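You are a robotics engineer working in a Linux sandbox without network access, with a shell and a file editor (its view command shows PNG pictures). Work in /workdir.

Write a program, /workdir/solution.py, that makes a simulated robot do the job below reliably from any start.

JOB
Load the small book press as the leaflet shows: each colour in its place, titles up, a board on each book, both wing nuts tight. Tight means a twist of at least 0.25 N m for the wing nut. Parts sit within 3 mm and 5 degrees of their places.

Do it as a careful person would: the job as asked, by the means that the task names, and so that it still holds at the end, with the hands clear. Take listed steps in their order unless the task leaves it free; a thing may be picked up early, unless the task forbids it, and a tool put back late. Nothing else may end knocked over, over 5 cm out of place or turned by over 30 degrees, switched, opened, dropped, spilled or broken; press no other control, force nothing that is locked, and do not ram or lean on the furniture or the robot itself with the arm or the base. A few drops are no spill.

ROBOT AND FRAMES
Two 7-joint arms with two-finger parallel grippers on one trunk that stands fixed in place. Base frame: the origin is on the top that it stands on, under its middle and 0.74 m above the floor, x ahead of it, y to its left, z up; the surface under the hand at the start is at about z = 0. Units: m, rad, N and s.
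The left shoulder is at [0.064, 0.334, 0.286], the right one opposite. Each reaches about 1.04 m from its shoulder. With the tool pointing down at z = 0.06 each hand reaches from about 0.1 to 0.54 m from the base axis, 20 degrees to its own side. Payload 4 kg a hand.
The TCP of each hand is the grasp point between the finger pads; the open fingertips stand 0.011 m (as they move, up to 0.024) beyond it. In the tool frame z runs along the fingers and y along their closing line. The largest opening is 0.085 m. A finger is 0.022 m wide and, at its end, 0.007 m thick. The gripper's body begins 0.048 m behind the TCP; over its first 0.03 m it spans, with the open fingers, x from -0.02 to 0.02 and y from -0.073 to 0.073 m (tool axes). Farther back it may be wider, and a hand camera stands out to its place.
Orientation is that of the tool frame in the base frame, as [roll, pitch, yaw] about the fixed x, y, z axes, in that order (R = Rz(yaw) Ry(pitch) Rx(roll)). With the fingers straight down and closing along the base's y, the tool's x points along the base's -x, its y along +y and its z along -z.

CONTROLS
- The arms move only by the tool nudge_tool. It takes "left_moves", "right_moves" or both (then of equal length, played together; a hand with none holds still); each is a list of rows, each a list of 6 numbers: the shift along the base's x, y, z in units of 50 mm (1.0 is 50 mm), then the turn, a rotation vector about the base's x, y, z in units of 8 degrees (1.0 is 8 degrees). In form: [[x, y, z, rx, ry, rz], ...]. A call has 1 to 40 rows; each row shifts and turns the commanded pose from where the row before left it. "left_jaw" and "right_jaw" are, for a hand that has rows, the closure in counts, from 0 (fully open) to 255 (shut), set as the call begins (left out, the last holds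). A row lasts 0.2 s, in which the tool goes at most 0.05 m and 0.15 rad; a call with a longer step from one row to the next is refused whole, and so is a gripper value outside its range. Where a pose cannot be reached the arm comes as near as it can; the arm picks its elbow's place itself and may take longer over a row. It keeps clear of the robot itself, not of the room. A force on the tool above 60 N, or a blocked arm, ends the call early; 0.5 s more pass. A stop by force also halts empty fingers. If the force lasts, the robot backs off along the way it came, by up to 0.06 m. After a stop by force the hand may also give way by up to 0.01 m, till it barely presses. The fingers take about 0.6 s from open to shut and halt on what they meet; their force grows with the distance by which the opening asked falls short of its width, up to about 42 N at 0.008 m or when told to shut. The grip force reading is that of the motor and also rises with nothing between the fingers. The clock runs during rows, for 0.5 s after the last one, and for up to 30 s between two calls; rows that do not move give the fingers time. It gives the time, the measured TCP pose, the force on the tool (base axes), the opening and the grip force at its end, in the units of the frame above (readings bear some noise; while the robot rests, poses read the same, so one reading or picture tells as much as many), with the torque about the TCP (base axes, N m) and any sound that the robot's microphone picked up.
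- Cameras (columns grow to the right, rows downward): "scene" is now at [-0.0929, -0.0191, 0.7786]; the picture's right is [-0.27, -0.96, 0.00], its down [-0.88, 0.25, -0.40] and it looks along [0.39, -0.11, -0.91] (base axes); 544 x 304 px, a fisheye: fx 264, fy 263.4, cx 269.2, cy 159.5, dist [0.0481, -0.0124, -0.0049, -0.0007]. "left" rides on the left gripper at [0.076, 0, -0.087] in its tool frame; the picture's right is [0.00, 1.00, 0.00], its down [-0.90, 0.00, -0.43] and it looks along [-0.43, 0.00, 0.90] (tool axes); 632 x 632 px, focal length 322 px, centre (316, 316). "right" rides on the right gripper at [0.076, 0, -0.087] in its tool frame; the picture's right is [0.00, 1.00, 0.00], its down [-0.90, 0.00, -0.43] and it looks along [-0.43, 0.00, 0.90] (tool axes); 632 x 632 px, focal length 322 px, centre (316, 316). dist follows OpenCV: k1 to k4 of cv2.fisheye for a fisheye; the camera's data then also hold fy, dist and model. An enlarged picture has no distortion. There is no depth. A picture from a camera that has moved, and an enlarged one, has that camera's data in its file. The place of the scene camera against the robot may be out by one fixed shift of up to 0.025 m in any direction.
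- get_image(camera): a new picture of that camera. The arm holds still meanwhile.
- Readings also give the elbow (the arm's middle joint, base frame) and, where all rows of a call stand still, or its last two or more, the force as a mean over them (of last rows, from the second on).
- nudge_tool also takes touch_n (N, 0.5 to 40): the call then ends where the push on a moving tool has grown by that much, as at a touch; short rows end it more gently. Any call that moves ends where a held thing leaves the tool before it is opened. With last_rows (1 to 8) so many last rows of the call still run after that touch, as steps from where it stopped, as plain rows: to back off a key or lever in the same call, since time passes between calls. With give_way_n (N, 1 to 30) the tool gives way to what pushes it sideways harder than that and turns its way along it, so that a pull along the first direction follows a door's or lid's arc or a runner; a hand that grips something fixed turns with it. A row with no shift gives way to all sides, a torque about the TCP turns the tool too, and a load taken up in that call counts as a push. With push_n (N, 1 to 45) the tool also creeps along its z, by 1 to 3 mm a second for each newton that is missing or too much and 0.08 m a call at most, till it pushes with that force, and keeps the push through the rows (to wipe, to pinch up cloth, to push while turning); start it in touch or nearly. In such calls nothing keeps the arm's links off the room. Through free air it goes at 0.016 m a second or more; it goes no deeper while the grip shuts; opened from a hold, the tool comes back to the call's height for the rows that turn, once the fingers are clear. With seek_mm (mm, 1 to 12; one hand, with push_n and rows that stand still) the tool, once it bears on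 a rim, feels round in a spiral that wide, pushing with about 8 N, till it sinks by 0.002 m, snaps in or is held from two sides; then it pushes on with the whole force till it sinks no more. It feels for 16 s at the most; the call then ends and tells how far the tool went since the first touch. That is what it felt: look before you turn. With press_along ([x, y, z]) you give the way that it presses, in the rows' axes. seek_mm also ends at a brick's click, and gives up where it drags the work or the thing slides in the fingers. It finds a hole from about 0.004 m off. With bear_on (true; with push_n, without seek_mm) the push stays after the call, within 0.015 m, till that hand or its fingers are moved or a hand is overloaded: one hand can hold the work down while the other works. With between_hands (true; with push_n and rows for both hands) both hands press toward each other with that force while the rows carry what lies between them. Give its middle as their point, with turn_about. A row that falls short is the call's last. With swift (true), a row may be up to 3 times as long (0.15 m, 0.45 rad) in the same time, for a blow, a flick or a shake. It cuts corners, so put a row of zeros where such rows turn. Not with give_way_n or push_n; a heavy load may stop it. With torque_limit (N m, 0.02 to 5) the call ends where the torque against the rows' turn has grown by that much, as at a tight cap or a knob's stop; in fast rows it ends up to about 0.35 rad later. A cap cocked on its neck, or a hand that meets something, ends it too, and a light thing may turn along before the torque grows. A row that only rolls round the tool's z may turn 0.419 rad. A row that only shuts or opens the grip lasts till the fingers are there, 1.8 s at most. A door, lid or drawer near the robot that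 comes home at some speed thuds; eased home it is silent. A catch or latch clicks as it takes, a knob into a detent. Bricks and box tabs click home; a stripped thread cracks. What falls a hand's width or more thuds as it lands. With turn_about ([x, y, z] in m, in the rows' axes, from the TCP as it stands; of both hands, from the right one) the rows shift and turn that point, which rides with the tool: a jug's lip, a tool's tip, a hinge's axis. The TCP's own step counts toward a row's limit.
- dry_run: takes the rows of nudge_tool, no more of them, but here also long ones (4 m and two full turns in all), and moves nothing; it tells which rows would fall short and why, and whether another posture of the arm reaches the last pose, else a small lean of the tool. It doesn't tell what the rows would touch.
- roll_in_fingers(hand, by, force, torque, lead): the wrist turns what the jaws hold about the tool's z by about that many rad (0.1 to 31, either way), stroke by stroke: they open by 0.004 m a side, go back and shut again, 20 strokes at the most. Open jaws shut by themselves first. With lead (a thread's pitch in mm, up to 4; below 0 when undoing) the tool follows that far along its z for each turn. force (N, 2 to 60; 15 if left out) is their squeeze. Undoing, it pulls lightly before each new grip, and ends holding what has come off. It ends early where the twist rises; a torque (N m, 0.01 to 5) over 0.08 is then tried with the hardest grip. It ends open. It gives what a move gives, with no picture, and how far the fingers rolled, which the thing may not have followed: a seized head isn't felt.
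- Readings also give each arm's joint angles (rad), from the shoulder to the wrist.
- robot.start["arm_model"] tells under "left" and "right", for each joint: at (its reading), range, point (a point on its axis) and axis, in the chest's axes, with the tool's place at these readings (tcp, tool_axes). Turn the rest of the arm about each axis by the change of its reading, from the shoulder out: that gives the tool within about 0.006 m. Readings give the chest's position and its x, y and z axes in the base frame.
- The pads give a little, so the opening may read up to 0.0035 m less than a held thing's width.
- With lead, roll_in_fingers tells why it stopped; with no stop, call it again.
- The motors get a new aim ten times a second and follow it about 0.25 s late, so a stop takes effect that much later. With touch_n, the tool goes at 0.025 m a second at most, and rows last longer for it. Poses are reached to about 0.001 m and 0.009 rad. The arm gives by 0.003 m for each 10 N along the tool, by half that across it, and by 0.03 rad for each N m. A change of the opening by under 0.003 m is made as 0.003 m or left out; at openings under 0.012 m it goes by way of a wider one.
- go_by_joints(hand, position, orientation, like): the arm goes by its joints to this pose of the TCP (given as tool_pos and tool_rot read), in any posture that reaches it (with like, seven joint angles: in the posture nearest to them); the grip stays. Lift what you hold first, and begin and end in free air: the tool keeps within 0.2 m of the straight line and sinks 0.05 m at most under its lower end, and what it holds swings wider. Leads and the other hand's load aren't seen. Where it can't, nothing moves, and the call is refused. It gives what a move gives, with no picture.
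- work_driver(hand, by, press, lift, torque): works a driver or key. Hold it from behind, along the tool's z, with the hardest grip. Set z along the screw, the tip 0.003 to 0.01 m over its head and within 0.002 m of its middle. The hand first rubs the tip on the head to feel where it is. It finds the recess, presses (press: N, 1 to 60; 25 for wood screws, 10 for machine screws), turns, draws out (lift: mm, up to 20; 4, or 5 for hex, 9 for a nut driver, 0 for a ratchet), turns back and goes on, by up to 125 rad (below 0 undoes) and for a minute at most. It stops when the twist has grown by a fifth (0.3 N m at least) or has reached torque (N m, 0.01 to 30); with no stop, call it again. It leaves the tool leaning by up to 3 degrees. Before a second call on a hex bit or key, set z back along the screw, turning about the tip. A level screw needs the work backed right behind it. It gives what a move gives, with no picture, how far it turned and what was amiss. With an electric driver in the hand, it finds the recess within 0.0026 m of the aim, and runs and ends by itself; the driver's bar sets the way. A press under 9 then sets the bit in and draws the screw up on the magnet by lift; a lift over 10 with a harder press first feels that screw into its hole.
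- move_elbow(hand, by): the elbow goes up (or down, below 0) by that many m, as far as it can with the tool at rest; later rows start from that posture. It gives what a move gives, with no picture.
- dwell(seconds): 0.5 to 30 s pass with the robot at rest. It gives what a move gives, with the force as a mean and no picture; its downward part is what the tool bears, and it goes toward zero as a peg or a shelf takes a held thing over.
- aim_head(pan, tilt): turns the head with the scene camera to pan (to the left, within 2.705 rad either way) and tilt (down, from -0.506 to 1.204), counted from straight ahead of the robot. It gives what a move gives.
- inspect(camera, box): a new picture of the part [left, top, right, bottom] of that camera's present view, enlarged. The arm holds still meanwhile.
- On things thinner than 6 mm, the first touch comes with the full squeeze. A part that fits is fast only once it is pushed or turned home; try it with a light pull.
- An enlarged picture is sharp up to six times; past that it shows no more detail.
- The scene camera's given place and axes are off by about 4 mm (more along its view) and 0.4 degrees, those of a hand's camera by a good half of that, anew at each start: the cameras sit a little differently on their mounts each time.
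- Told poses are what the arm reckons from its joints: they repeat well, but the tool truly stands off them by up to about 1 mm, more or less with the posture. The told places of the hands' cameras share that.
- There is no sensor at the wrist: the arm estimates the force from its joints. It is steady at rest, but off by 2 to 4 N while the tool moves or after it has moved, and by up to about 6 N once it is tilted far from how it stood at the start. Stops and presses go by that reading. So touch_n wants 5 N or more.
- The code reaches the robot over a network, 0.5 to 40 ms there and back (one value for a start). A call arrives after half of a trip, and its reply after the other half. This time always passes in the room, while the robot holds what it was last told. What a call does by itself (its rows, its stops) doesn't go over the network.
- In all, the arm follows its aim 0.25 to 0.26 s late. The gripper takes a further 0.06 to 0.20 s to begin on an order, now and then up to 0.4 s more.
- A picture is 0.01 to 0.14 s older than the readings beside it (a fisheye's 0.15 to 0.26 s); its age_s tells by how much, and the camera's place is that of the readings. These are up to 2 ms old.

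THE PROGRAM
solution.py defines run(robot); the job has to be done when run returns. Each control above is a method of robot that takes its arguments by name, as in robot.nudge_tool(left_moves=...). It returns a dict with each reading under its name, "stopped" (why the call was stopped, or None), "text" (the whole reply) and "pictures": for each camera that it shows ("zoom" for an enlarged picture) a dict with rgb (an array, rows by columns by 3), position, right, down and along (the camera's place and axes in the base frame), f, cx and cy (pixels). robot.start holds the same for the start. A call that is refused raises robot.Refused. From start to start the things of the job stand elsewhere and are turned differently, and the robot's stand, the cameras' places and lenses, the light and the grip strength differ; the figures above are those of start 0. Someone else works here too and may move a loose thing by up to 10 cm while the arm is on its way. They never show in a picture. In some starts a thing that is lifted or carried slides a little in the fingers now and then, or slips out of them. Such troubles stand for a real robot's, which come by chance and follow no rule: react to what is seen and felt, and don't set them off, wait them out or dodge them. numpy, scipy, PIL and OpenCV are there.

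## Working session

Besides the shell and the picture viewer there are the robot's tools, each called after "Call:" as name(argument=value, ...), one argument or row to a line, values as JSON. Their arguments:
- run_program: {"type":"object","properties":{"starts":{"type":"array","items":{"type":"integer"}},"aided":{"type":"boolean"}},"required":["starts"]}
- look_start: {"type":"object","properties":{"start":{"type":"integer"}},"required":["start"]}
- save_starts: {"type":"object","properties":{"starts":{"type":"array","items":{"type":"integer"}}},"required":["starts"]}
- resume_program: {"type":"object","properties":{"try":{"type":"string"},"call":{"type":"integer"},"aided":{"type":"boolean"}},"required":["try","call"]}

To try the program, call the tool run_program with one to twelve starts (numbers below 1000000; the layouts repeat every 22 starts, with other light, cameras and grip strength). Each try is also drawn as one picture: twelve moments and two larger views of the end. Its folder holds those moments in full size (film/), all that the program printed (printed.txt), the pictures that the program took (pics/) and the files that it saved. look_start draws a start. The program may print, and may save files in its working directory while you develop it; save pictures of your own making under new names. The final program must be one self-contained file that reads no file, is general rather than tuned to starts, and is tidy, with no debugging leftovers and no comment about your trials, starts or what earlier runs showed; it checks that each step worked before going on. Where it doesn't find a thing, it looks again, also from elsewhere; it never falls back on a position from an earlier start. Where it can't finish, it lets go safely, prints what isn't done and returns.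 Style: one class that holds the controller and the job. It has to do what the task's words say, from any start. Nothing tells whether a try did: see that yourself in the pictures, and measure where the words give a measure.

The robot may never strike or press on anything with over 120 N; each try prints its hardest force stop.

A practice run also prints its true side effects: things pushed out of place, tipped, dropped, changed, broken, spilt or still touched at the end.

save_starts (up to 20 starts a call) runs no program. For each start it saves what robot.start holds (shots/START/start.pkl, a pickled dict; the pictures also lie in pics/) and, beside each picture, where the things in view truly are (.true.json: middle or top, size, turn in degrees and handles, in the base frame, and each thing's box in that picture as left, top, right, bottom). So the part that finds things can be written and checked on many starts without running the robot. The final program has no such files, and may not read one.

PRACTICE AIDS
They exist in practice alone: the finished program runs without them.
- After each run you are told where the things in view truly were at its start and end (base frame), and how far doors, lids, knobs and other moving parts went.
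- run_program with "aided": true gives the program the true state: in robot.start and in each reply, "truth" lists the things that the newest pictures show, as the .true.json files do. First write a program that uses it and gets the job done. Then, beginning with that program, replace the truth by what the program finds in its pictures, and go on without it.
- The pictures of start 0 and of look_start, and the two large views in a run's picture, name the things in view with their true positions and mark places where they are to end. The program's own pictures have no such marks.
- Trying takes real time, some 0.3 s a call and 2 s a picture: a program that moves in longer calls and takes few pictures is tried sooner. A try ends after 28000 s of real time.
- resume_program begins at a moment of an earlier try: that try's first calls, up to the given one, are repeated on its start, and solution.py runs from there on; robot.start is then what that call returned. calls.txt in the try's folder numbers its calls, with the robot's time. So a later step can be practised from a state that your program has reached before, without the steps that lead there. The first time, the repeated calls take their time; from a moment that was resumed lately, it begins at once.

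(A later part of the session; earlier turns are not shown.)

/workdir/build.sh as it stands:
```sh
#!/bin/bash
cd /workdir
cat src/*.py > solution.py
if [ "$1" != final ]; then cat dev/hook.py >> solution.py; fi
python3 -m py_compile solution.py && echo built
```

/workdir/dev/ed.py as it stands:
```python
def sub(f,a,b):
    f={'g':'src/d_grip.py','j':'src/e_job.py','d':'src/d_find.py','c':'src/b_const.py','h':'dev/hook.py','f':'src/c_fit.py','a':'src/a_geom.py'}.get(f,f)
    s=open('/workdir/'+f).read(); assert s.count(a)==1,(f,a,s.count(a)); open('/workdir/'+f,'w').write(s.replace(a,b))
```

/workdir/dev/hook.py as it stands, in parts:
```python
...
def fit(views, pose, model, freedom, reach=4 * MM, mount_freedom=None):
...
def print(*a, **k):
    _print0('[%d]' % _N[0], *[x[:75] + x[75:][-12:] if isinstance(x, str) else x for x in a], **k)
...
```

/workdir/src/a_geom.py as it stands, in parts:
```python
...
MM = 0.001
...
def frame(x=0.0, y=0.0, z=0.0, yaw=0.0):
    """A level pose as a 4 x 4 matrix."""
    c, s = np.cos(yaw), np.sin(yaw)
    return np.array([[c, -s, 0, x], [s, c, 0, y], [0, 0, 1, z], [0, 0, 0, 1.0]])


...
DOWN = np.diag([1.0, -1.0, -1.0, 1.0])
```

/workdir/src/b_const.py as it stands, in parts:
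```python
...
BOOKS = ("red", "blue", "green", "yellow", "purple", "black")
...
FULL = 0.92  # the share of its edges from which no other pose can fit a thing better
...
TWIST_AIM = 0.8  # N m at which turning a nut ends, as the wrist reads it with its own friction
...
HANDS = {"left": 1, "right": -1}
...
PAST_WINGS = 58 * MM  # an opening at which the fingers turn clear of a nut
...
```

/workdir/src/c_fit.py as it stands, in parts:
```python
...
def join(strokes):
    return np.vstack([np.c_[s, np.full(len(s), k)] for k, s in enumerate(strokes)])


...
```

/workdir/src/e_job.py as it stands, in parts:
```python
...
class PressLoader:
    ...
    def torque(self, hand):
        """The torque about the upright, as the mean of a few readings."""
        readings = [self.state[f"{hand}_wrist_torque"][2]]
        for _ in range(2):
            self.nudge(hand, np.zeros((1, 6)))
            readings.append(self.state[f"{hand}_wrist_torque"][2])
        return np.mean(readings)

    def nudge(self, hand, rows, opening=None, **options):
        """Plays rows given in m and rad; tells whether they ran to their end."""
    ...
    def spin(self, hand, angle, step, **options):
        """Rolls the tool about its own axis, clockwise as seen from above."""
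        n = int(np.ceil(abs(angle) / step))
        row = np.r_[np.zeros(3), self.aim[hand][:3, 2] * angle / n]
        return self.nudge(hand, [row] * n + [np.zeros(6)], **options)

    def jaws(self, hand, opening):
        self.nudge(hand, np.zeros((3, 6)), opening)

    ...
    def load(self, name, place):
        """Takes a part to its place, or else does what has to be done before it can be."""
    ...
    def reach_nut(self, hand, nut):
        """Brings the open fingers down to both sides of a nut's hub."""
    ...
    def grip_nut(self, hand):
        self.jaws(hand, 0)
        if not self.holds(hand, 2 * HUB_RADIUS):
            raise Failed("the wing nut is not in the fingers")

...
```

```bash
cd /workdir && cat dev/rep.py | head -60; cat dev/j.py; ls runs/031_start20
```

```text
"""rep.py RUN [call numbers]: overlays of the fits made on those pictures; without numbers lists the calls"""
import sys,pickle,glob,numpy as np,cv2
np.set_printoptions(suppress=True,precision=1)
from PIL import Image,ImageDraw
run=glob.glob('/workdir/runs/'+sys.argv[1]+'*')[0]
D=pickle.load(open(run+'/log.pkl','rb'))
args=sys.argv[2:]
if args and args[0]=='l':
    a,b=int(args[1]),int(args[2])
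    for n,name,k,r in D['log']:
        if not a<=n<=b: continue
        if name=='nudge_tool' and isinstance(r,dict):
            h='left' if 'left_moves' in k else 'right'; m=np.array(k[h+'_moves']); t=m.sum(0)
            print(n,h[0],len(m),'d',np.round(t[:3]*50,1),np.round(t[3:]*8,1),{x:y for x,y in k.items() if 'moves' not in x},'->',np.round(np.array(r[h+'_tool_pos'])*1000,1),np.round(np.degrees(r[h+'_tool_rot']),1),'w%.1f'%(r[h+'_grip_width']*1000),'F',r[h+'_contact_force'],'T',r[h+'_wrist_torque'],r['stopped'] or '')
        else: print(n,name,k if len(str(k))<200 else '',r if isinstance(r,str) else '')
    sys.exit()
size=632; cols=2
if args[0].startswith('c'): cols=int(args[0][1:]); size=min(632,1500//cols); args=args[1:]
ims=[]
PN=[e[0] for e in D['log'] if e[1] in('inspect','get_image')]; PF=sorted((f for f in glob.glob(run+'/pics/*.png') if '/000_' not in f),key=lambda f:int(f.split('/')[-1].split('_')[0]))
if len(PN)!=len(PF): print('picture count differs',len(PN),len(PF)); PF=PF[-len(PN):]
for n in map(int,args):
    if n not in PN: print('no picture',n); continue
    f=[PF[PN.index(n)]]
    im=np.array(Image.open(f[0]).convert('RGB')); txt=str(n)
    F=[x for x in D['fits'] if x['n']==n]
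    if F:
        c=np.unpackbits(F[-1]['clear'])[:im.shape[0]*im.shape[1]].reshape(im.shape[:2])
        cs,_=cv2.findContours(1-c,cv2.RETR_LIST,cv2.CHAIN_APPROX_NONE); cv2.drawContours(im,cs,-1,(255,120,0),1)
    for x in F:
        for p,m,w in zip(x['uv'],x['miss'],x['weight']):
            cv2.circle(im,tuple(np.rint(p).astype(int).tolist()),1,(0,255,0) if w>0 and abs(m)<0.0004 else (255,0,255),-1)
        txt+=' %s %.2f'%(x['model'][:6],x['support'])
    i=Image.fromarray(im).resize((size,size*im.shape[0]//im.shape[1]),Image.LANCZOS); ImageDraw.Draw(i).text((3,3),txt[:90],fill=(255,255,0)); ims.append(i)
W=Image.new('RGB',(size*min(cols,len(ims)),size*((len(ims)+cols-1)//cols)))
for k,i in enumerate(ims): W.paste(i,((k%cols)*size,(k//cols)*size))
W.save('/workdir/dev/m.png')
import sys,pickle,glob,numpy as np
np.set_printoptions(suppress=True,precision=2,linewidth=200)
run=glob.glob('/workdir/runs/'+sys.argv[1]+'*')[0]
D=pickle.load(open(run+'/log.pkl','rb'))
h=sys.argv[2]; a,b=int(sys.argv[3]),int(sys.argv[4])
last=None
for n,name,k,r in D['log']:
    if not a<=n<=b or not isinstance(r,dict): continue
    if name=='dry_run':
        if len(sys.argv)>5: print(n,r['text'][:600])
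        continue
    if h+'_moves' not in k and k.get('hand')!=h: continue
    j=np.array(r[h+'_joint angles'])
    if last is None or np.abs(j-last).max()>0.15: print(n,name[:5],j,'elbow',np.array(r[h+'_elbow']),'tcp',np.array(r[h+'_tool_pos']),'yaw %.0f'%np.degrees(r[h+'_tool_rot'][2])); last=j
calls.txt
film
film.png
log.pkl
pics
printed.txt
solution.py
```

View /workdir/runs/031_start20/film.png

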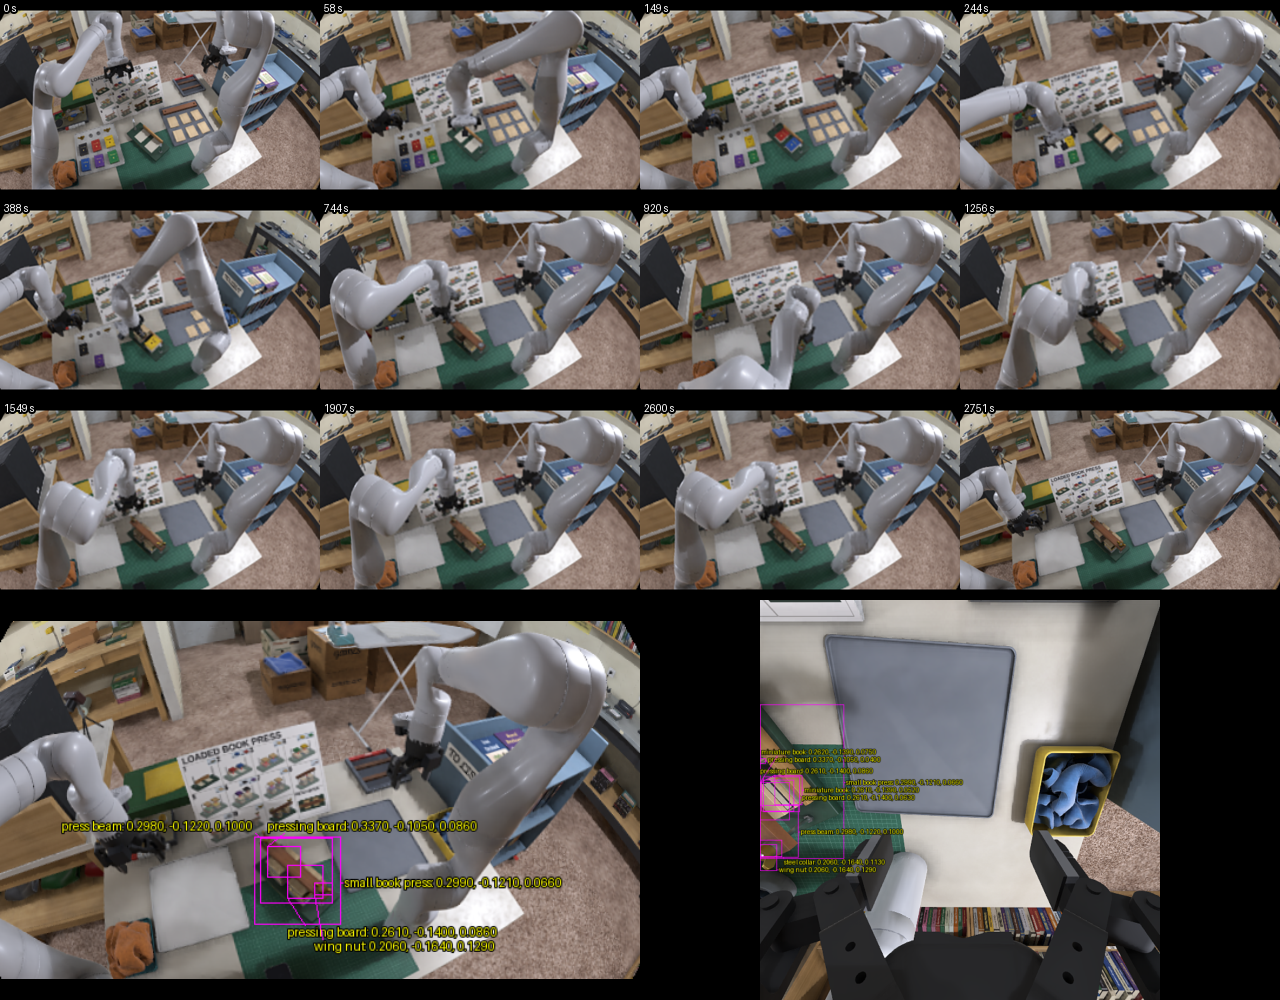

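```bash
cd /workdir && cat > dev/tq.py <<'EOF'
import sys,pickle,glob,numpy as np
run=glob.glob('/workdir/runs/'+sys.argv[1]+'*')[0]
D=pickle.load(open(run+'/log.pkl','rb'))
a,b=int(sys.argv[2]),int(sys.argv[3])
out=[]
for n,name,k,r in D['log']:
    if not a<=n<=b or not isinstance(r,dict): continue
    if name=='inspect': print(' '.join(out)); out=['[%d]'%n]
    if name!='nudge_tool': continue
    h='left' if 'left_moves' in k else 'right'; m=np.array(k[h+'_moves']); t=m.sum(0)
    tz=r[h+'_wrist_torque'][2]
    if np.abs(t[:3]).max()*50>2: tag='m'
    elif h+'_jaw' in k: tag='G' if k[h+'_jaw']>200 else 'O'
    elif abs(t[5])>0.01: tag='s%.0f:'%(t[5]*8)
    else: tag='z'
    out.append('%s%.2f'%(tag,tz))
print(' '.join(out))
EOF
python3 dev/tq.py 031_start20 560 1300; python3 dev/tq.py 031_start18 560 761
```

```text
m0.27 s-0:0.23 G0.32 z0.32 s-102:0.49 O0.40 s180:0.36 G0.43 z0.45 s-180:0.30 O0.32 s180:0.22 G0.08 z0.08 s-180:0.27 O0.27 s180:0.32 G0.39 z0.40 s-180:0.44 O0.38 s180:0.34 G0.39 z0.39 s-168:0.42 O0.32 m0.20 m0.54
[588] O0.55 s82:0.36 m0.42 z0.36 z0.31 G0.22 s-3:0.37 s-3:0.56 s-2:0.60 s-2:0.54 s-2:0.43 s-2:0.52 s-2:0.40 s-2:0.52 s-2:0.58 s-2:0.62 s-2:0.40 s-2:0.46 s-2:0.60 s-2:0.45 s-2:0.36 s-3:0.35 s-3:0.48 s-2:0.52 s-2:0.47 s-2:0.44 s-2:0.57 s-2:0.46 s-2:0.40 s-2:0.60 s-2:0.44 s-2:0.52 s-2:0.63 s-2:0.46 s-2:0.51 s-2:0.60 s-2:0.50 s-2:0.40 s-2:0.63 s-2:0.45 s-2:0.50 s-2:0.64 s-2:0.55 s-2:0.58 s-2:0.37 s-3:0.51 s-2:0.69 s-2:0.48 s-2:0.50 s-2:0.43 s-2:0.84 z0.72 z0.70 O0.45 z0.45 z0.44 m0.31 m0.48
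[647] O0.48 s63:0.25 m0.28 G0.31 s-3:0.45 s-2:0.49 s-2:0.58 s-2:0.44 s-2:0.47 s-2:0.29 s-3:0.45 s-2:0.33 s-3:0.42 s-2:0.32 s-3:0.55 s-2:0.54 s-2:0.48 s-2:0.65 s-2:0.60 s-2:0.48 s-2:0.39 s-3:0.67 s-2:0.63 s-2:0.45 s-2:0.49 s-2:0.49 s-2:0.70 s-2:0.49 s-2:0.64 s-2:0.44 s-2:0.41 s-2:0.47 s-2:0.51 s-2:0.42 s-2:0.60 s-2:0.39 s-3:0.60 s-2:0.53 s-2:0.58 s-2:0.62 s-2:0.47 s-2:0.61 s-2:0.59 s-2:0.68 s-2:0.56 s-2:0.48 s-2:0.55 s-2:0.49 s-2:0.44 s-2:0.64 s-2:0.49 s-2:0.64 s-2:0.57 s-2:0.56 s-2:0.62 s-2:0.46 s-2:0.57 s-2:0.65 z0.51 z0.48 O0.39 z0.39 z0.39 m0.33 m0.32
[713] O0.32 s30:0.26 m0.25 G0.45 s-2:0.78 s-2:0.41 s-2:0.38 s-3:0.54 s-2:0.54 s-2:0.31 s-3:0.34 s-3:0.72 s-2:0.72 s-2:0.50 s-2:0.71 s-2:0.61 s-2:0.59 s-2:0.56 s-2:0.47 s-2:0.30 s-3:0.91 z0.67 z0.53 O0.14 z0.15 z0.14 m0.17 m0.41
[742] O0.40 s-6:0.24 m0.32 z0.43 z0.54 s-0:0.36 z0.50 z0.41 G0.51 s-2:0.42 s-2:0.63 s-2:0.43 s-2:0.42 s-2:0.48 s-2:0.45 s-2:0.52 s-2:0.38 s-3:0.31 s-3:0.56 s-2:0.60 s-2:0.69 s-2:0.59 s-2:0.52 s-2:0.66 s-2:0.75 s-2:0.62 s-2:0.57 s-2:0.64 s-2:0.47 s-2:0.37 s-3:0.56 s-2:0.65 s-2:0.54 s-2:0.52 s-2:0.57 s-2:0.41 s-2:0.66 s-2:0.72 s-2:0.41 s-2:0.33 s-3:0.73 s-2:0.67 s-2:0.55 s-2:0.65 s-2:0.71 s-2:0.70 s-2:0.62 s-2:0.53 s-2:0.75 s-2:0.76 s-2:0.94 z0.85 z0.81 O0.37 z0.37 z0.36 m0.40 m0.26
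[801] O0.26 s30:0.24 m0.39 G0.38 s-3:0.50 s-2:0.47 s-2:0.51 s-2:0.35 s-3:0.43 s-2:0.30 s-3:0.49 s-2:0.80 z0.70 z0.76 O0.42 z0.41 z0.42 m0.30 m0.42
[821] O0.41 s-50:0.28 m0.50 s0:0.32 z0.39 z0.35 G0.43 s-2:0.53 s-2:0.39 s-3:0.50 s-2:0.44 s-2:0.47 s-2:0.43 s-2:0.41 s-2:0.63 s-2:0.52 s-2:0.70 s-2:0.70 s-2:0.60 s-2:0.67 s-2:0.62 s-2:0.64 s-2:0.59 s-2:0.35 s-3:0.49 s-2:0.53 s-2:0.58 s-2:0.68 s-2:0.63 s-2:0.68 s-2:0.63 s-2:0.81 z0.66 z0.54 O0.44 z0.45 z0.44 m0.22 m0.35
[861] O0.35 s30:0.30 m0.37 s-0:0.45 s0:0.25 G0.43 s-2:0.63 s-2:0.37 s-3:0.47 s-2:0.41 s-2:0.34 s-3:0.40 s-2:0.50 s-2:0.72 s-2:0.57 s-2:0.56 s-2:0.54 s-2:0.44 s-2:0.35 s-3:0.52 s-2:0.46 s-2:0.72 s-2:0.40 s-2:0.70 s-2:0.90 z0.87 z0.98 O0.46 z0.45 z0.45 m0.55 m0.28
[894] O0.28 s-61:0.33 m0.56 z0.33 G0.42 s-2:0.43 s-2:0.56 s-2:0.37 s-3:0.44 s-2:0.39 s-3:0.56 s-2:0.60 s-2:0.54 s-2:0.67 s-2:0.68 s-2:0.55 s-2:0.61 s-2:0.60 s-2:0.54 s-2:0.44 s-2:0.47 s-2:0.60 s-2:0.36 s-3:0.64 s-2:0.51 s-2:0.95 z0.85 z0.73 O0.31 z0.31 z0.31 m0.51 m0.27
[928] O0.28 s29:0.40 m0.28 G0.18 s-3:0.47 s-2:0.42 s-2:0.53 s-2:0.39 s-3:0.32 s-3:0.58 s-2:0.50 s-2:0.75 s-2:0.55 s-2:0.73 s-2:0.47 s-2:0.72 s-2:0.81 z0.71 z0.64 O0.52 z0.53 z0.53 m0.50 m0.33
[953] O0.33 s-68:0.39 m0.51 z0.20 s0:0.21 s0:0.26 z0.35 z0.27 G0.31 s-3:0.39 s-3:0.18 s-3:0.29 s-3:0.43 s-2:0.35 s-3:0.63 s-2:0.61 s-2:0.70 s-2:0.67 s-2:0.60 s-2:0.54 s-2:0.38 s-3:0.48 s-2:0.53 s-2:0.79 s-2:0.76 s-2:0.60 s-2:0.51 s-2:0.72 s-2:0.79 s-2:0.72 s-2:0.72 s-2:0.78 s-2:0.82 z0.67 z0.59 O0.26 z0.26 z0.27 m0.41 m0.39
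[994] O0.40 s29:0.38 m0.33 G0.37 s-3:0.37 s-3:0.44 s-2:0.41 s-2:0.44 s-2:0.41 s-2:0.62 s-2:0.70 s-2:0.49 s-2:0.47 s-2:0.60 s-2:0.49 s-2:0.41 s-2:0.62 s-2:0.62 s-2:0.53 s-2:0.52 s-2:0.40 s-2:0.91 z0.73 z0.85 O0.54 z0.54 z0.54 m0.34 m0.31
[1024] O0.31 s-84:0.09 m0.31 z0.45 G0.44 s-2:0.55 s-2:0.43 s-2:0.52 s-2:0.28 s-3:0.45 s-2:0.33 s-3:0.42 s-2:0.54 s-2:0.47 s-2:0.60 s-2:0.57 s-2:0.53 s-2:0.57 s-2:0.47 s-2:0.56 s-2:0.56 s-2:0.51 s-2:0.63 s-2:0.66 s-2:0.80 z0.63 z0.66 O0.38 z0.37 z0.37 m0.32 m0.33
[1057] O0.33 s29:0.44 m0.52 z0.36 z0.26 z0.39 z0.39 s-0:0.54 G0.42 s-2:0.49 s-2:0.53 s-2:0.48 s-2:0.43 s-2:0.37 s-3:0.54 s-2:0.68 s-2:0.46 s-2:0.60 s-2:0.55 s-2:0.62 s-2:0.55 s-2:0.69 s-2:0.39 s-3:0.81 z0.77 z0.60 O0.34 z0.35 z0.35 m0.37 m0.25
[1089] O0.25 s93:0.49 m0.35 G0.35 s-3:0.50 s-2:0.38 s-3:0.43 s-2:0.27 s-3:0.62 s-2:0.59 s-2:0.72 s-2:0.48 s-2:0.72 s-2:0.57 s-2:0.58 s-2:0.57 s-2:0.62 s-2:0.55 s-2:0.39 s-3:0.69 s-2:0.73 s-2:0.86 z0.68 z0.66 O0.38 z0.37 z0.38 m0.29 m0.26
[1119] O0.27 s29:0.45 m0.30 G0.35 s-3:0.64 s-2:0.47 s-2:0.36 s-3:0.31 s-3:0.55 s-2:0.63 s-2:0.65 s-2:0.62 s-2:0.59 s-2:0.58 s-2:0.84 z0.75 z0.83 O0.58 z0.57 z0.57 m0.24 m0.46
[1142] O0.46 s90:0.32 m0.37 z0.56 z0.35 s0:0.37 z0.23 s-0:0.30 G0.30 s-3:0.58 s-2:0.67 s-2:0.55 s-2:0.34 s-3:0.64 s-2:0.55 s-2:0.55 s-2:0.44 s-2:0.46 s-2:0.65 s-2:0.70 s-2:0.51 s-2:0.74 s-2:0.48 s-2:0.57 s-2:0.67 s-2:0.48 s-2:0.64 s-2:0.71 s-2:0.70 s-2:0.81 z0.61 z0.62 O0.28 z0.28 z0.28 m0.37 m0.41
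[1180] O0.41 s29:0.46 m0.31 z0.30 z0.33 z0.40 G0.47 s-2:0.49 s-2:0.46 s-2:0.31 s-3:0.31 s-3:0.57 s-2:0.44 s-2:0.66 s-2:0.66 s-2:0.42 s-2:0.56 s-2:0.69 s-2:0.55 s-2:0.64 s-2:0.36 s-3:0.52 s-2:0.41 s-2:0.66 s-2:0.86 z0.71 z0.56 O0.49 z0.49 z0.49 m0.16 m0.30
[1213] O0.29 s85:0.36 m0.33 G0.47 s-2:0.50 s-2:0.41 s-2:0.38 s-3:0.38 s-3:0.57 s-2:0.61 s-2:0.53 s-2:0.62 s-2:0.67 s-2:0.70 s-2:0.60 s-2:0.57 s-2:0.65 s-2:0.52 s-2:0.42 s-2:0.44 s-2:0.71 s-2:0.70 s-2:0.83 z0.71 z0.54 O0.44 z0.43 z0.43 m0.32 O0.32 m0.26 m0.29
[1246] m0.40
[1248] m0.32
[1250] m0.50
[1252] O0.49 s28:0.23 m0.49 G0.36 s-3:0.63 s-2:0.47 s-2:0.43 s-2:0.65 s-2:0.33 s-3:0.48 s-2:0.54 s-2:0.64 s-2:0.54 s-2:0.62 s-2:0.84 z0.67 z0.70 O0.40 z0.40 z0.41 m0.23 m0.39
[1275] O0.39 s84:0.32 m0.33 z0.32 z0.44 z0.22 G0.28 s-3:0.60 s-2:0.50 s-2:0.50 s-2:0.51 s-2:0.46 s-2:0.40 s-2:0.54 s-2:0.59 s-2:0.64 s-2:0.57 s-2:0.82 z0.82 z0.76 O0.58 z0.58 z0.58 m0.30 m0.27

[560] O-0.18 s84:0.06 m0.08 s-0:0.06 s0:0.13 s0:0.12 G0.02 s-3:0.14 s-3:0.13 s-3:0.23 s-3:0.13 s-3:0.10 s-3:0.04 s-3:0.06 s-3:0.15 s-3:0.21 s-3:0.21 s-3:0.15 s-3:0.07 s-3:0.09 s-3:-0.03 s-3:0.01 s-3:0.16 s-3:0.22 s-3:0.24 s-3:0.25 s-3:0.09 s-3:0.16 s-3:0.14 s-3:0.28 s-3:0.35 s-3:0.15 s-3:0.06 s-3:0.10 s-3:0.09 s-3:0.25 s-3:0.29 z0.25 z0.06 O-0.15 z-0.15 z-0.14 m-0.18 m-0.06
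[605] O-0.05 s54:-0.07 m0.10 s-0:0.08 s-0:-0.01 G-0.02 s-3:0.09 s-3:0.07 s-3:0.13 s-3:0.11 s-3:0.12 s-3:0.15 s-3:0.16 s-3:0.09 s-3:0.09 s-3:-0.04 s-3:0.05 s-3:0.11 s-3:0.09 s-3:-0.02 s-3:0.03 s-3:0.05 s-3:0.15 s-3:0.12 s-3:0.09 s-3:0.07 s-3:0.17 s-3:0.13 s-3:0.23 s-3:0.26 s-3:0.23 s-3:0.22 s-3:0.15 s-3:0.23 s-3:0.21 s-3:0.26 z0.21 z0.22 O-0.15 z-0.15 z-0.15 m-0.11 m0.18
[649] O0.18 s13:0.13 m0.00 s-0:-0.14 s0:-0.13 G-0.18 s-3:-0.02 s-3:-0.12 s-3:-0.06 s-3:0.04 s-3:0.14 s-3:0.27 s-3:0.16 s-3:0.31 s-3:0.34 s-3:0.55 s-2:0.57 s-2:0.50 s-2:0.67 s-2:0.65 s-2:0.70 s-2:0.79 s-2:0.83 z0.93 z0.86 O0.08 z0.09 z0.08 m-0.04 m0.15
[680] O0.14 s-16:0.02 m0.07 z-0.06 G0.00 s-3:-0.03 s-3:0.05 s-3:0.05 s-3:0.15 s-3:0.21 s-3:0.35 s-3:0.31 s-3:0.20 s-3:0.09 s-3:0.25 s-3:0.05 s-3:0.16 s-3:0.44 s-2:0.39 s-3:0.46 s-2:0.44 s-2:0.43 s-2:0.39 s-3:0.48 s-2:0.46 s-2:0.58 s-2:0.60 s-2:0.60 s-2:0.65 s-2:0.60 s-2:0.61 s-2:0.49 s-2:0.62 s-2:0.50 s-2:0.55 s-2:0.46 s-2:0.44 s-2:0.37 s-3:0.53 s-2:0.54 s-2:0.58 s-2:0.60 s-2:0.62 s-2:0.65 s-2:0.59 s-2:0.68 s-2:0.65 s-2:0.66 s-2:0.69 z0.64 z0.58 O0.12 z0.12 z0.12 m-0.01 m0.11
[737] O0.11 s3:0.11 m0.27 G0.17 s-3:0.30 s-3:0.10 s-3:-0.04 s-3:0.16 s-3:0.31 s-3:0.38 s-3:0.43 s-2:0.23 s-3:0.12 s-3:0.11 s-3:0.70 s-2:0.88 z0.93 z0.96 O-0.04 z-0.04 z-0.04 m0.25 m0.01
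```

```bash
cd /workdir && python3 dev/j.py 031_start20 left 1 135 | head -50; python3 dev/rep.py 031_start21 l 60 112 | cut -c1-230
```

```text
2 nudge [ 1.37  0.23  0.72  1.64 -0.16  1.33 -0.62] elbow [0.09 0.23 0.69] tcp [0.33 0.05 0.31] yaw 0
5 nudge [ 1.09  0.56 -0.05  1.49  0.03  1.09  2.09] elbow [0.17 0.14 0.64] tcp [ 0.28 -0.12  0.19] yaw 175
7 nudge [ 1.29  0.61  0.31  1.41 -0.19  1.15  0.86] elbow [0.13 0.1  0.63] tcp [ 0.29 -0.14  0.19] yaw -104
9 nudge [ 1.45  0.67  0.68  1.42 -0.43  1.21 -0.35] elbow [0.1  0.07 0.61] tcp [ 0.32 -0.13  0.19] yaw -21
11 nudge [ 1.64  0.73  1.04  1.52 -0.65  1.27 -1.56] elbow [0.05 0.05 0.6 ] tcp [ 0.31 -0.1   0.19] yaw 60
13 nudge [ 1.49 -0.01  1.09  1.99  0.01  1.15 -0.4 ] elbow [0.07 0.33 0.71] tcp [0.33 0.21 0.27] yaw -0
46 nudge [ 1.46  0.18  1.01  2.17 -0.13  0.75 -0.4 ] elbow [0.08 0.25 0.7 ] tcp [0.35 0.17 0.19] yaw 2
48 nudge [ 1.16  0.41  0.75  2.31 -0.49  0.45 -0.07] elbow [0.13 0.17 0.67] tcp [0.35 0.17 0.1 ] yaw 2
51 nudge [ 0.84  0.57  0.33  2.37 -0.75  0.14  0.15] elbow [0.22 0.16 0.64] tcp [0.35 0.17 0.03] yaw 2
54 nudge [ 1.35  0.48  0.54  1.7  -0.36  0.9   0.47] elbow [0.11 0.14 0.66] tcp [ 0.33 -0.08  0.19] yaw -65
57 nudge [ 1.24  0.7   0.39  1.84 -0.52  0.56  0.63] elbow [0.15 0.07 0.61] tcp [ 0.33 -0.08  0.05] yaw -66
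62 nudge [ 1.31  0.59  0.48  1.8  -0.46  0.72  0.57] elbow [0.13 0.1  0.63] tcp [ 0.33 -0.08  0.12] yaw -66
65 nudge [ 1.13  0.17  0.97  2.18 -0.18  1.01  0.  ] elbow [0.1  0.26 0.7 ] tcp [0.3  0.25 0.19] yaw -3
67 nudge [ 0.91  0.43  0.82  2.32 -0.49  0.73  0.34] elbow [0.18 0.19 0.67] tcp [0.3  0.25 0.1 ] yaw -3
70 nudge [ 0.73  0.61  0.6   2.38 -0.77  0.51  0.58] elbow [0.25 0.17 0.63] tcp [0.3  0.25 0.03] yaw -3
73 nudge [ 1.42  0.76  0.53  1.19 -0.34  1.43  0.22] elbow [0.11 0.04 0.59] tcp [ 0.27 -0.16  0.19] yaw -65
76 nudge [ 1.41  0.93  0.47  1.34 -0.41  1.12  0.26] elbow [ 0.12 -0.    0.54] tcp [ 0.27 -0.16  0.05] yaw -65
85 nudge [ 1.36 -0.01  0.95  1.99  0.01  1.15 -0.41] elbow [0.07 0.33 0.71] tcp [0.33 0.21 0.27] yaw -0
128 nudge [ 1.32  0.37  0.83  1.95 -0.39  1.1  -0.33] elbow [0.1  0.18 0.68] tcp [0.3  0.09 0.19] yaw 1
130 nudge [ 1.21  0.54  0.72  2.08 -0.58  0.85 -0.14] elbow [0.14 0.13 0.64] tcp [0.3  0.09 0.1 ] yaw 1
133 nudge [ 1.28  0.4   0.79  1.98 -0.42  1.04 -0.28] elbow [0.12 0.17 0.67] tcp [0.3  0.09 0.17] yaw 0
134 nudge [ 1.01  0.21  0.21  2.05 -0.05  0.89  2.17] elbow [0.11 0.26 0.7 ] tcp [0.28 0.08 0.19] yaw -169
60 l 3 d [0. 0. 0.] [0. 0. 0.] {'left_jaw': 75} -> [345.6 -66.   46.4] [-179.6   -8.1  -71.7] w60.0 F [-0.6, 1.2, 2.1] T [-0.15, -0.09, -0.02] 
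61 l 5 d [ 0.  0. 70.] [ 0. -0. -0.] {} -> [345.2 -65.7 114.6] [-179.6   -8.1  -71.7] w60.0 F [-0.4, 0.9, 0.0] T [-0.25, -0.02, -0.08] 
62 inspect {'camera': 'left', 'box': [156, 44, 620, 508]} 
63 dry_run  
64 l 16 d [-59.8 298.8  75.4] [10.9 15.8 71.2] {'left_jaw': 69} -> [285.6 233.  190. ] [179.8   8.1   0.3] w63.3 F [-0.4, -0.3, 0.0] T [-0.16, -0.27, -0.19] 
65 l 2 d [-0.2  0.1  0. ] [0.3 0.1 0.2] {} -> [285.6 233.1 190. ] [179.8   8.1   0.3] w63.3 F [-0.1, -0.1, 0.1] T [-0.19, -0.2, -0.09] 
66 l 20 d [ -0.2   0.  -90.4] [0.3 0.1 0.2] {'touch_n': 10} -> [285.5 233.3  99. ] [-179.5    8.4    0.8] w63.3 F [-0.4, -0.8, 1.9] T [0.1, -0.11, -0.08] 
67 inspect {'camera': 'left', 'box': [231, 228, 395, 392]} 
68 l 2 d [-1.6  0.  -0.4] [-0.1 -0.1 -0. ] {} -> [284.5 233.5  98.2] [-179.6    8.3    0.7] w63.3 F [0.2, -0.9, 2.9] T [0.12, 0.04, -0.08] 
69 l 19 d [ -0.8  -0.3 -68.9] [-0.4 -0.3 -0.2] {'touch_n': 7} -> [283.5 233.   30.1] [179.7   7.7   0.6] w63.3 F [0.0, 0.5, 1.6] T [-0.07, -0.11, 0.15] 
70 inspect {'camera': 'left', 'box': [188, 274, 428, 514]} 
71 l 3 d [0. 0. 0.] [0. 0. 0.] {'left_jaw': 129} -> [283.6 233.   30.2] [179.7   7.7   0.6] w51.9 F [0.0, 0.4, 1.7] T [-0.06, -0.08, 0.15] 
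72 l 21 d [  -2.8 -368.6  160.7] [  0.6  -0.8 -72.2] {} -> [ 281.8 -135.8  190.3] [179.6   7.1 -71.8] w51.9 F [-0.5, 1.1, 0.7] T [-0.33, -0.01, -0.12] 
73 get_image {'camera': 'left'} 
74 l 2 d [-1.4  1.3  0. ] [-0.3 -0.2  0.1] {} -> [ 280.4 -135.1  191. ] [179.6   7.1 -71.8] w51.9 F [0.0, 0.3, 0.9] T [-0.28, 0.11, -0.12] 
75 l 29 d [  -0.     0.6 -136.6] [-0.3 -0.2  0.1] {'touch_n': 10} -> [ 280.3 -134.7   53.3] [180.    6.8 -71.7] w51.9 F [0.2, 0.5, 2.2] T [-0.19, -0.05, 0.02] 
76 inspect {'camera': 'left', 'box': [225, 314, 395, 484]} 
77 l 2 d [ 0.3 -0.3 -2.8] [-0.1  0.   0. ] {} -> [ 280.4 -135.1   50.5] [180.    6.8 -71.7] w51.9 F [0.7, 0.8, 1.9] T [-0.19, 0.04, 0.02] 
78 l 5 d [ 0.   0.  -3.3] [-0. -0.  0.] {'touch_n': 7} -> [ 280.4 -135.2   48.9] [179.9   7.1 -71.7] w51.9 F [0.3, 0.9, 3.9] T [-0.21, 0.03, 0.1] 
79 l 3 d [0. 0. 0.] [0. 0. 0.] {'left_jaw': 75} -> [ 280.1 -135.2   47.7] [179.9   6.7 -71.7] w60.0 F [-0.1, 0.7, 2.2] T [-0.34, -0.01, -0.02] 
80 l 5 d [ 0.  0. 70.] [ 0.  0. -0.] {} -> [ 280.9 -134.9  117.7] [179.9   6.6 -71.7] w60.0 F [-0.3, 0.4, 1.3] T [-0.2, -0.04, 0.02] 
81 inspect {'camera': 'left', 'box': [0, 63, 468, 531]} 
82 l 22 d [12.4 35.  72.3] [  -8.3    3.8 -110.3] {'left_jaw': 0} -> [292.4 -99.2 189.5] [180.    0.1 177.8] w85.2 F [0.8, -0.4, 1.0] T [-0.04, -0.03, 0.01] 
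83 inspect {'camera': 'left', 'box': [21, 38, 513, 530]} 
84 l 21 d [ 31.  -18.1   0.5] [ -0.1   0.1 122.3] {'left_jaw': 0} -> [ 323.1 -117.   190.6] [179.9   0.1 -59.6] w85.2 F [-0.4, 0.9, 0.6] T [-0.15, 0.0, -0.12] 
85 inspect {'camera': 'left', 'box': [49, 57, 581, 589]} 
86 l 21 d [ 0.1 34.4 -0.6] [  0.1  -0.2 122.1] {'left_jaw': 0} -> [322.9 -82.6 190.2] [179.7  -0.1  62.3] w85.2 F [-0.2, 1.0, 1.4] T [-0.23, -0.03, -0.08] 
87 inspect {'camera': 'left', 'box': [90, 46, 582, 538]} 
88 l 14 d [  7.1 312.6  79.8] [  0.2   0.3 -62.3] {'left_jaw': 0} -> [329.7 229.3 271.1] [-179.8    0.     0.1] w85.2 F [0.0, -0.2, 0.5] T [-0.23, 0.07, -0.06] 
89 go_by_joints  
90 dry_run  
91 r 19 d [-64.7 343.7 -79.8] [ -9.6   5.5 107.9] {'right_jaw': 69} -> [264.2 -84.7 189.3] [-179.7    8.   108.4] w62.1 F [-0.6, -2.5, 3.3] T [0.44, -0.14, 0.16] 
92 r 2 d [ 0.1 -0.9  0. ] [ 0.  -0.2 -0.3] {} -> [264.7 -85.5 189.4] [-179.7    8.   108.3] w62.1 F [-0.1, -1.3, 2.9] T [0.28, 0.02, 0.13] 
93 r 16 d [ -0.4  -0.1 -72.1] [ 0.  -0.2 -0.2] {'touch_n': 10} -> [264.8 -85.9 117.3] [-180.     8.3  107.7] w62.1 F [-1.1, -0.1, 2.5] T [0.02, -0.21, 0.2] 
94 inspect {'camera': 'right', 'box': [233, 229, 397, 393]} 
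95 r 2 d [-0.3  0.1 -0.2] [ 0.1 -0.1 -0.1] {} -> [265.  -85.9 117.5] [179.9   8.3 107.7] w62.1 F [-1.1, -0.2, 2.4] T [0.03, -0.21, 0.21] 
96 r 19 d [ -1.1   0.4 -70.3] [0.3 0.2 0.3] {'touch_n': 7} -> [262.5 -85.7  47. ] [-179.9    7.9  107.8] w62.1 F [-0.6, 1.6, 3.9] T [-0.13, -0.04, 0.2] 
97 inspect {'camera': 'right', 'box': [200, 279, 440, 519]} 
98 r 3 d [0. 0. 0.] [0. 0. 0.] {'right_jaw': 129} -> [262.6 -85.6  47.3] [180.    7.8 107.8] w52.5 F [-0.4, 1.6, 4.5] T [-0.12, -0.02, 0.2] 
99 r 8 d [  1.6  -5.7 142.8] [ 0.2  0.  -0.2] {} -> [264.  -90.8 189.9] [-179.9    7.8  107.8] w52.5 F [-0.7, 1.4, 2.2] T [-0.23, 0.03, 0.08] 
100 get_image {'camera': 'right'} 
101 r 2 d [ 1.8 -0.3  0. ] [ 0.2  0.1 -0.4] {} -> [265.9 -91.5 189.9] [179.9   7.4 107.3] w51.9 F [-0.4, 0.3, 1.7] T [-0.04, 0.03, 0.16] 
102 r 29 d [  -0.1    0.4 -136.5] [-0.2  0.2  0.1] {'touch_n': 10} -> [266.5 -91.7  53. ] [-179.9    7.8  107.3] w51.9 F [-1.4, -0.7, 3.9] T [0.17, -0.16, 0.19] 
103 inspect {'camera': 'right', 'box': [229, 319, 399, 489]} 
104 r 2 d [-0.3 -0.2 -2.9] [ 0.1 -0.   0. ] {} -> [265.7 -91.6  50.4] [-179.5    7.5  107.4] w51.9 F [-0.4, -0.5, 1.6] T [0.05, -0.03, 0.18] 
105 r 6 d [ 0.   0.  -4.4] [-0. -0. -0.] {'touch_n': 7} -> [266.1 -91.7  47.5] [-179.8    7.8  107.3] w51.9 F [-1.4, -0.7, 2.6] T [0.17, -0.1, 0.22] stopped in row 6 (right hand): the force on the tool changed by as much as was as
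106 r 3 d [0. 0. 0.] [0. 0. 0.] {'right_jaw': 75} -> [266.1 -91.8  47.4] [-179.8    7.8  107.3] w60.0 F [-1.3, -0.7, 2.2] T [0.15, -0.09, 0.22] 
107 r 5 d [ 0.  0. 70.] [-0.  0.  0.] {} -> [266.3 -91.9 117. ] [-179.8    7.8  107.3] w60.0 F [0.7, 0.4, 1.3] T [-0.03, 0.11, -0.14] 
108 inspect {'camera': 'right', 'box': [157, 57, 631, 531]} 
109 go_by_joints  
110 dry_run  
111 r 22 d [ 125.6 -237.3   73. ] [   2.     3.4 -109.3] {'right_jaw': 57} -> [ 391.7 -329.4  190.1] [-179.8    8.    -2. ] w66.0 F [1.0, 2.0, 1.1] T [-0.43, 0.24, 0.19] 
112 r 2 d [0.2 0.2 0. ] [-0.2  0.1 -0. ] {} -> [ 391.6 -329.3  190. ] [179.7   8.2  -2. ] w66.0 F [0.8, 2.3, 1.0] T [-0.49, 0.22, 0.11] 
```

```bash
cd /workdir && python3 - <<'EOF'
import pickle,numpy as np,glob
for run in ['031_start20','031_start21','031_start19','031_start18']:
    D=pickle.load(open(f'runs/{run}/log.pkl','rb'))
    prev=None
    for n,name,k,r in D['log']:
        if name=='go_by_joints':
            h=k['hand']
            print(run[-2:],n,h[0],np.round(k['position'],2),'like',np.round(k['like'],2)[[0,6]],'from',np.round(prev[h+'_joint angles'],2),'->',np.round(r[h+'_joint angles'],2) if isinstance(r,dict) else r[:200], (round(r['clock']-prev['clock'],1) if isinstance(r,dict) else ''))
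        if isinstance(r,dict) and 'left_joint angles' in r: prev=r
EOF
python3 dev/rep.py 031_start21 c3 70 73 76
```

```text
20 14 l [0.33 0.21 0.27] like [ 0.44 -0.44] from [ 1.49 -0.01  1.09  1.99  0.    1.15 -0.4 ] -> [ 1.49 -0.01  1.09  1.99  0.    1.15 -0.4 ] 3.5
20 23 l [0.33 0.21 0.27] like [ 0.44 -0.44] from [ 1.49 -0.01  1.09  1.99  0.    1.15 -0.4 ] -> [ 1.49 -0.01  1.08  1.99  0.    1.15 -0.41] 3.6
20 44 l [0.33 0.21 0.27] like [ 0.44 -0.44] from [ 1.49 -0.01  1.08  1.99  0.    1.15 -0.41] -> [ 1.48 -0.01  1.08  1.99  0.    1.15 -0.41] 8.7
20 86 l [0.33 0.21 0.27] like [ 0.44 -0.44] from [ 1.36 -0.01  0.96  1.99  0.01  1.15 -0.41] -> [ 1.36 -0.    0.95  1.99  0.01  1.15 -0.41] 3.3
20 106 l [0.33 0.21 0.27] like [ 0.44 -0.44] from [ 1.36 -0.    0.95  1.99  0.01  1.15 -0.41] -> [ 1.36 -0.    0.95  1.99  0.    1.15 -0.41] 3.8
20 193 l [0.33 0.21 0.27] like [ 0.44 -0.44] from [ 1.52 -0.01  1.12  1.99  0.    1.16 -0.41] -> [ 1.52 -0.01  1.12  1.99  0.    1.16 -0.4 ] 3.6
20 213 l [0.33 0.21 0.27] like [ 0.44 -0.44] from [ 1.52 -0.01  1.11  1.99  0.    1.16 -0.4 ] -> [ 1.51 -0.01  1.11  1.99  0.    1.16 -0.4 ] 4.3
20 234 l [0.33 0.21 0.27] like [ 0.44 -0.44] from [ 1.51 -0.01  1.11  1.99  0.    1.16 -0.4 ] -> [ 1.51 -0.01  1.1   1.99  0.01  1.15 -0.41] 3.5
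20 276 l [0.33 0.21 0.27] like [ 0.44 -0.44] from [ 1.5  -0.01  1.1   1.99  0.01  1.15 -0.41] -> [ 1.51 -0.02  1.09  1.99  0.02  1.15 -0.42] 3.6
20 296 l [0.33 0.21 0.27] like [ 0.44 -0.44] from [ 1.5  -0.01  1.09  1.99  0.01  1.15 -0.41] -> [ 1.5  -0.01  1.09  1.99  0.02  1.15 -0.42] 3.8
20 318 l [0.33 0.21 0.27] like [ 0.44 -0.44] from [ 1.5  -0.01  1.09  1.99  0.01  1.15 -0.41] -> [ 1.5  -0.01  1.09  1.99  0.02  1.15 -0.42] 3.7
20 352 l [0.33 0.21 0.27] like [ 0.44 -0.44] from [ 1.49 -0.01  1.09  1.99  0.01  1.15 -0.41] -> [ 1.49 -0.01  1.08  1.99  0.02  1.15 -0.42] 3.4
20 2054 l [0.33 0.21 0.27] like [ 0.44 -0.44] from [ 1.14  0.    0.73  1.99 -0.    1.15 -0.4 ] -> [ 1.14 -0.    0.73  1.99  0.    1.15 -0.41] 2.8
21 4 r [ 0.33 -0.43  0.27] like [-0.34  0.34] from [ 0.18 -0.07  0.41  1.91  0.03  1.3   0.22] -> [-0.11 -0.01  0.23  2.    0.    1.15  0.35] 2.4
21 14 l [0.33 0.23 0.27] like [ 0.37 -0.37] from [ 1.83 -0.16  1.35  2.01  0.17  1.17 -0.54] -> [ 0.74 -0.01  0.39  1.99  0.    1.16 -0.35] 4.5
21 89 l [0.33 0.23 0.27] like [ 0.37 -0.37] from [ 0.78 -0.01  0.43  2.    0.01  1.16 -0.36] -> [ 0.78 -0.01  0.43  2.    0.01  1.16 -0.36] 1.9
21 109 l [0.33 0.23 0.27] like [ 0.37 -0.37] from [ 0.78 -0.01  0.43  2.    0.01  1.16 -0.36] -> [ 0.78 -0.01  0.43  2.    0.01  1.16 -0.36] 2.6
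21 129 l [0.33 0.23 0.27] like [ 0.37 -0.37] from [ 0.78 -0.01  0.43  2.    0.01  1.16 -0.36] -> [ 0.78 -0.01  0.43  2.    0.01  1.16 -0.36] 2.8
21 758 l [0.33 0.23 0.27] like [ 0.37 -0.37] from [ 1.59 -0.08  1.2   2.02  0.08  1.15 -0.43] -> [ 0.88 -0.01  0.53  2.    0.    1.16 -0.35] 3.9
19 5 r [ 0.33 -0.47  0.27] like [-0.48  0.48] from [ 0.26  0.03  0.78  1.96 -0.02  1.15  0.53] -> [-0.41  0.04  0.09  1.95 -0.    1.16  0.49] 2.8
19 15 l [0.33 0.19 0.27] like [ 0.5 -0.5] from [ 1.17  0.03  0.7   1.96 -0.02  1.16 -0.46] -> [ 0.66  0.04  0.18  1.95 -0.    1.15 -0.48] 2.5
19 25 r [ 0.33 -0.48  0.27] like [-0.49  0.49] from [-1.46  0.12 -1.04  1.92  0.11  1.16  0.38] -> [-0.62  0.05 -0.13  1.94  0.01  1.16  0.49] 3.5
19 509 l [0.33 0.19 0.27] like [ 0.5 -0.5] from [ 1.84  0.3   1.7   1.96 -0.31  1.24 -0.03] -> [ 0.66  0.04  0.18  1.95 -0.01  1.15 -0.48] 5.0
19 581 r [ 0.33 -0.48  0.27] like [-0.49  0.49] from [-1.43  0.99 -2.04  1.91  0.86  1.74 -0.69] -> [-0.59  0.05 -0.09  1.94  0.    1.16  0.49] 5.9
18 5 r [ 0.33 -0.49  0.27] like [-0.52  0.52] from [ 0.19  0.06  0.77  1.94 -0.04  1.16  0.6 ] -> [-0.46  0.06  0.07  1.92 -0.    1.16  0.54] 2.8
18 15 l [0.33 0.17 0.27] like [ 0.54 -0.54] from [ 1.49  0.06  1.04  1.96 -0.06  1.16 -0.43] -> [ 0.59  0.06  0.07  1.93 -0.    1.16 -0.52] 3.3
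18 25 r [ 0.33 -0.49  0.27] like [-0.52  0.52] from [-1.    0.08 -0.5   1.92  0.04  1.15  0.48] -> [-0.52  0.06  0.    1.93  0.    1.16  0.52] 2.3
18 761 l [0.33 0.17 0.27] like [ 0.54 -0.54] from [ 1.82  0.16  1.49  1.96 -0.18  1.18 -0.26] -> [ 0.65  0.06  0.14  1.93 -0.01  1.16 -0.5 ] 4.5
```

View /workdir/dev/m.png

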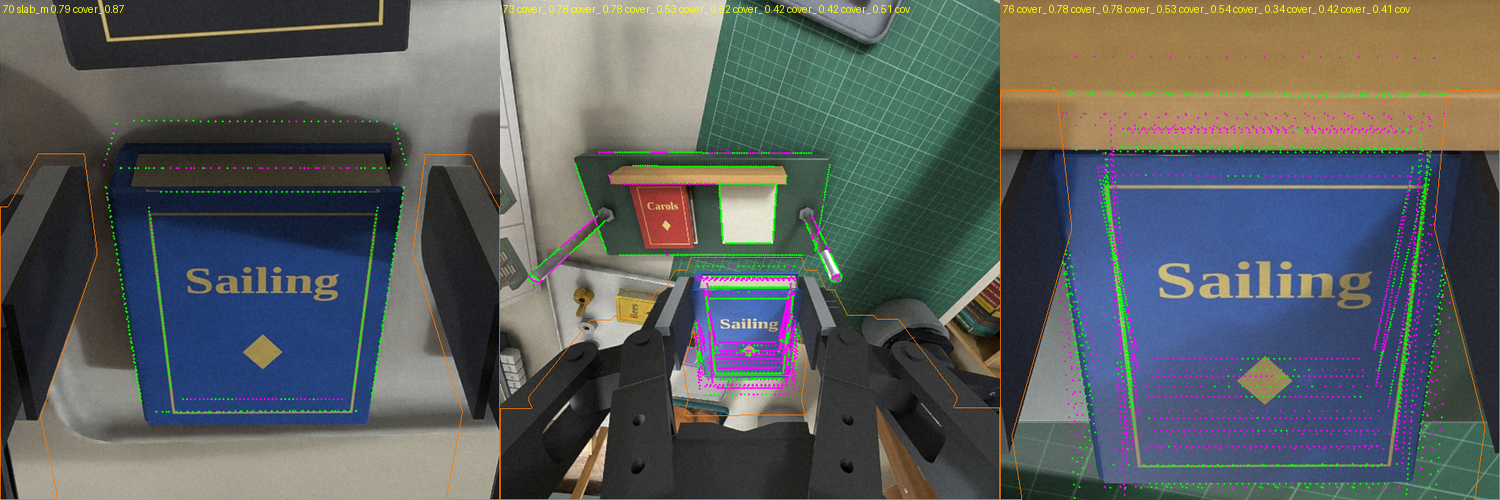

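```bash
cd /workdir && python3 - <<'EOF'
import sys
sys.path.insert(0,'dev'); from ed import sub
sub('d','if fits[-1].support > 0.8:','if fits[-1].support > FULL:')
sub('j','''            other = max((fit([view], tool @ slip @ held, model, freedom) for slip in slips), key=lambda each: each.support)
''','''            starts = [slip @ held for slip in slips] + [held @ frame(y=y * MM) for y in (-5, 5) if name in BOOKS]
            other = max((fit([view], tool @ start, model, freedom) for start in starts), key=lambda each: each.support)
''')
sub('j','''    def torque(self, hand):
        """The torque about the upright, as the mean of a few readings."""
        readings = [self.state[f"{hand}_wrist_torque"][2]]
        for _ in range(2):
            self.nudge(hand, np.zeros((1, 6)))
            readings.append(self.state[f"{hand}_wrist_torque"][2])
        return np.mean(readings)
''','''    def torque(self, hand, rolls=()):
        """The torque about the upright: the present reading, or the mean of those after small rolls."""
        readings = []
        for roll in rolls:
            self.nudge(hand, [[0, 0, 0, 0, 0, roll]])
            readings.append(self.torque(hand))
        return np.mean(readings) if readings else self.state[f"{hand}_wrist_torque"][2]
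''')
sub('j','''        self.reach_nut(hand, nut)
        self.grip_nut(hand)
        angle = 0.0
        while (torque := self.state[f"{hand}_wrist_torque"][2]) < TWIST_AIM and angle < 1.8:
            step = 0.06 if torque < TWIST_AIM / 2 else 0.03
            self.spin(hand, step, step)
            angle += step
        loaded = self.torque(hand)
        self.jaws(hand, PAST_WINGS)
        twist = loaded - self.torque(hand)
        self.move''','''        self.reach_nut(hand, nut)
        idle = self.torque(hand, [0.03, -0.03] * 3)  # the reading is off anew after each move
        self.grip_nut(hand)
        angle = 0.0
        while (twist := self.torque(hand) - idle) < TWIST_AIM and angle < 1.8:
            step = 0.06 if twist < TWIST_AIM / 2 else 0.03
            self.spin(hand, step, step)
            angle += step
        twist = self.torque(hand, [0] * 3) - idle
        self.jaws(hand, PAST_WINGS)
        self.move''')
sub('c','''TWIST_AIM = 0.8  # N m at which turning a nut ends, as the wrist reads it with its own friction
TWIST_TIGHT = 0.45  # N m by which that reading must fall when the fingers let go''','''TWIST_AIM = 0.75  # N m at which turning a nut ends
TWIST_TIGHT = 0.45  # N m that it must then hold: the 0.25 asked for, and a margin for the reading's error''')
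sub('j','frame(0.33, self.press[hand][1, 3] + 0.33 * HANDS[hand], 0.27) @ DOWN','frame(0.35, self.press[hand][1, 3] + 0.33 * HANDS[hand], 0.25) @ DOWN')
sub('j','like=[-heading, 0.02, 0, 1.95, 0, 1.16, heading]','like=[-heading, 0.1, 0, 1.95, 0, 1.1, heading]')
EOF
cat dev/ed.py; ./build.sh
```

```text
def sub(f,a,b):
    f={'g':'src/d_grip.py','j':'src/e_job.py','d':'src/d_find.py','c':'src/b_const.py','h':'dev/hook.py','f':'src/c_fit.py','a':'src/a_geom.py'}.get(f,f)
    s=open('/workdir/'+f).read(); assert s.count(a)==1,(f,a,s.count(a)); open('/workdir/'+f,'w').write(s.replace(a,b))
built
```

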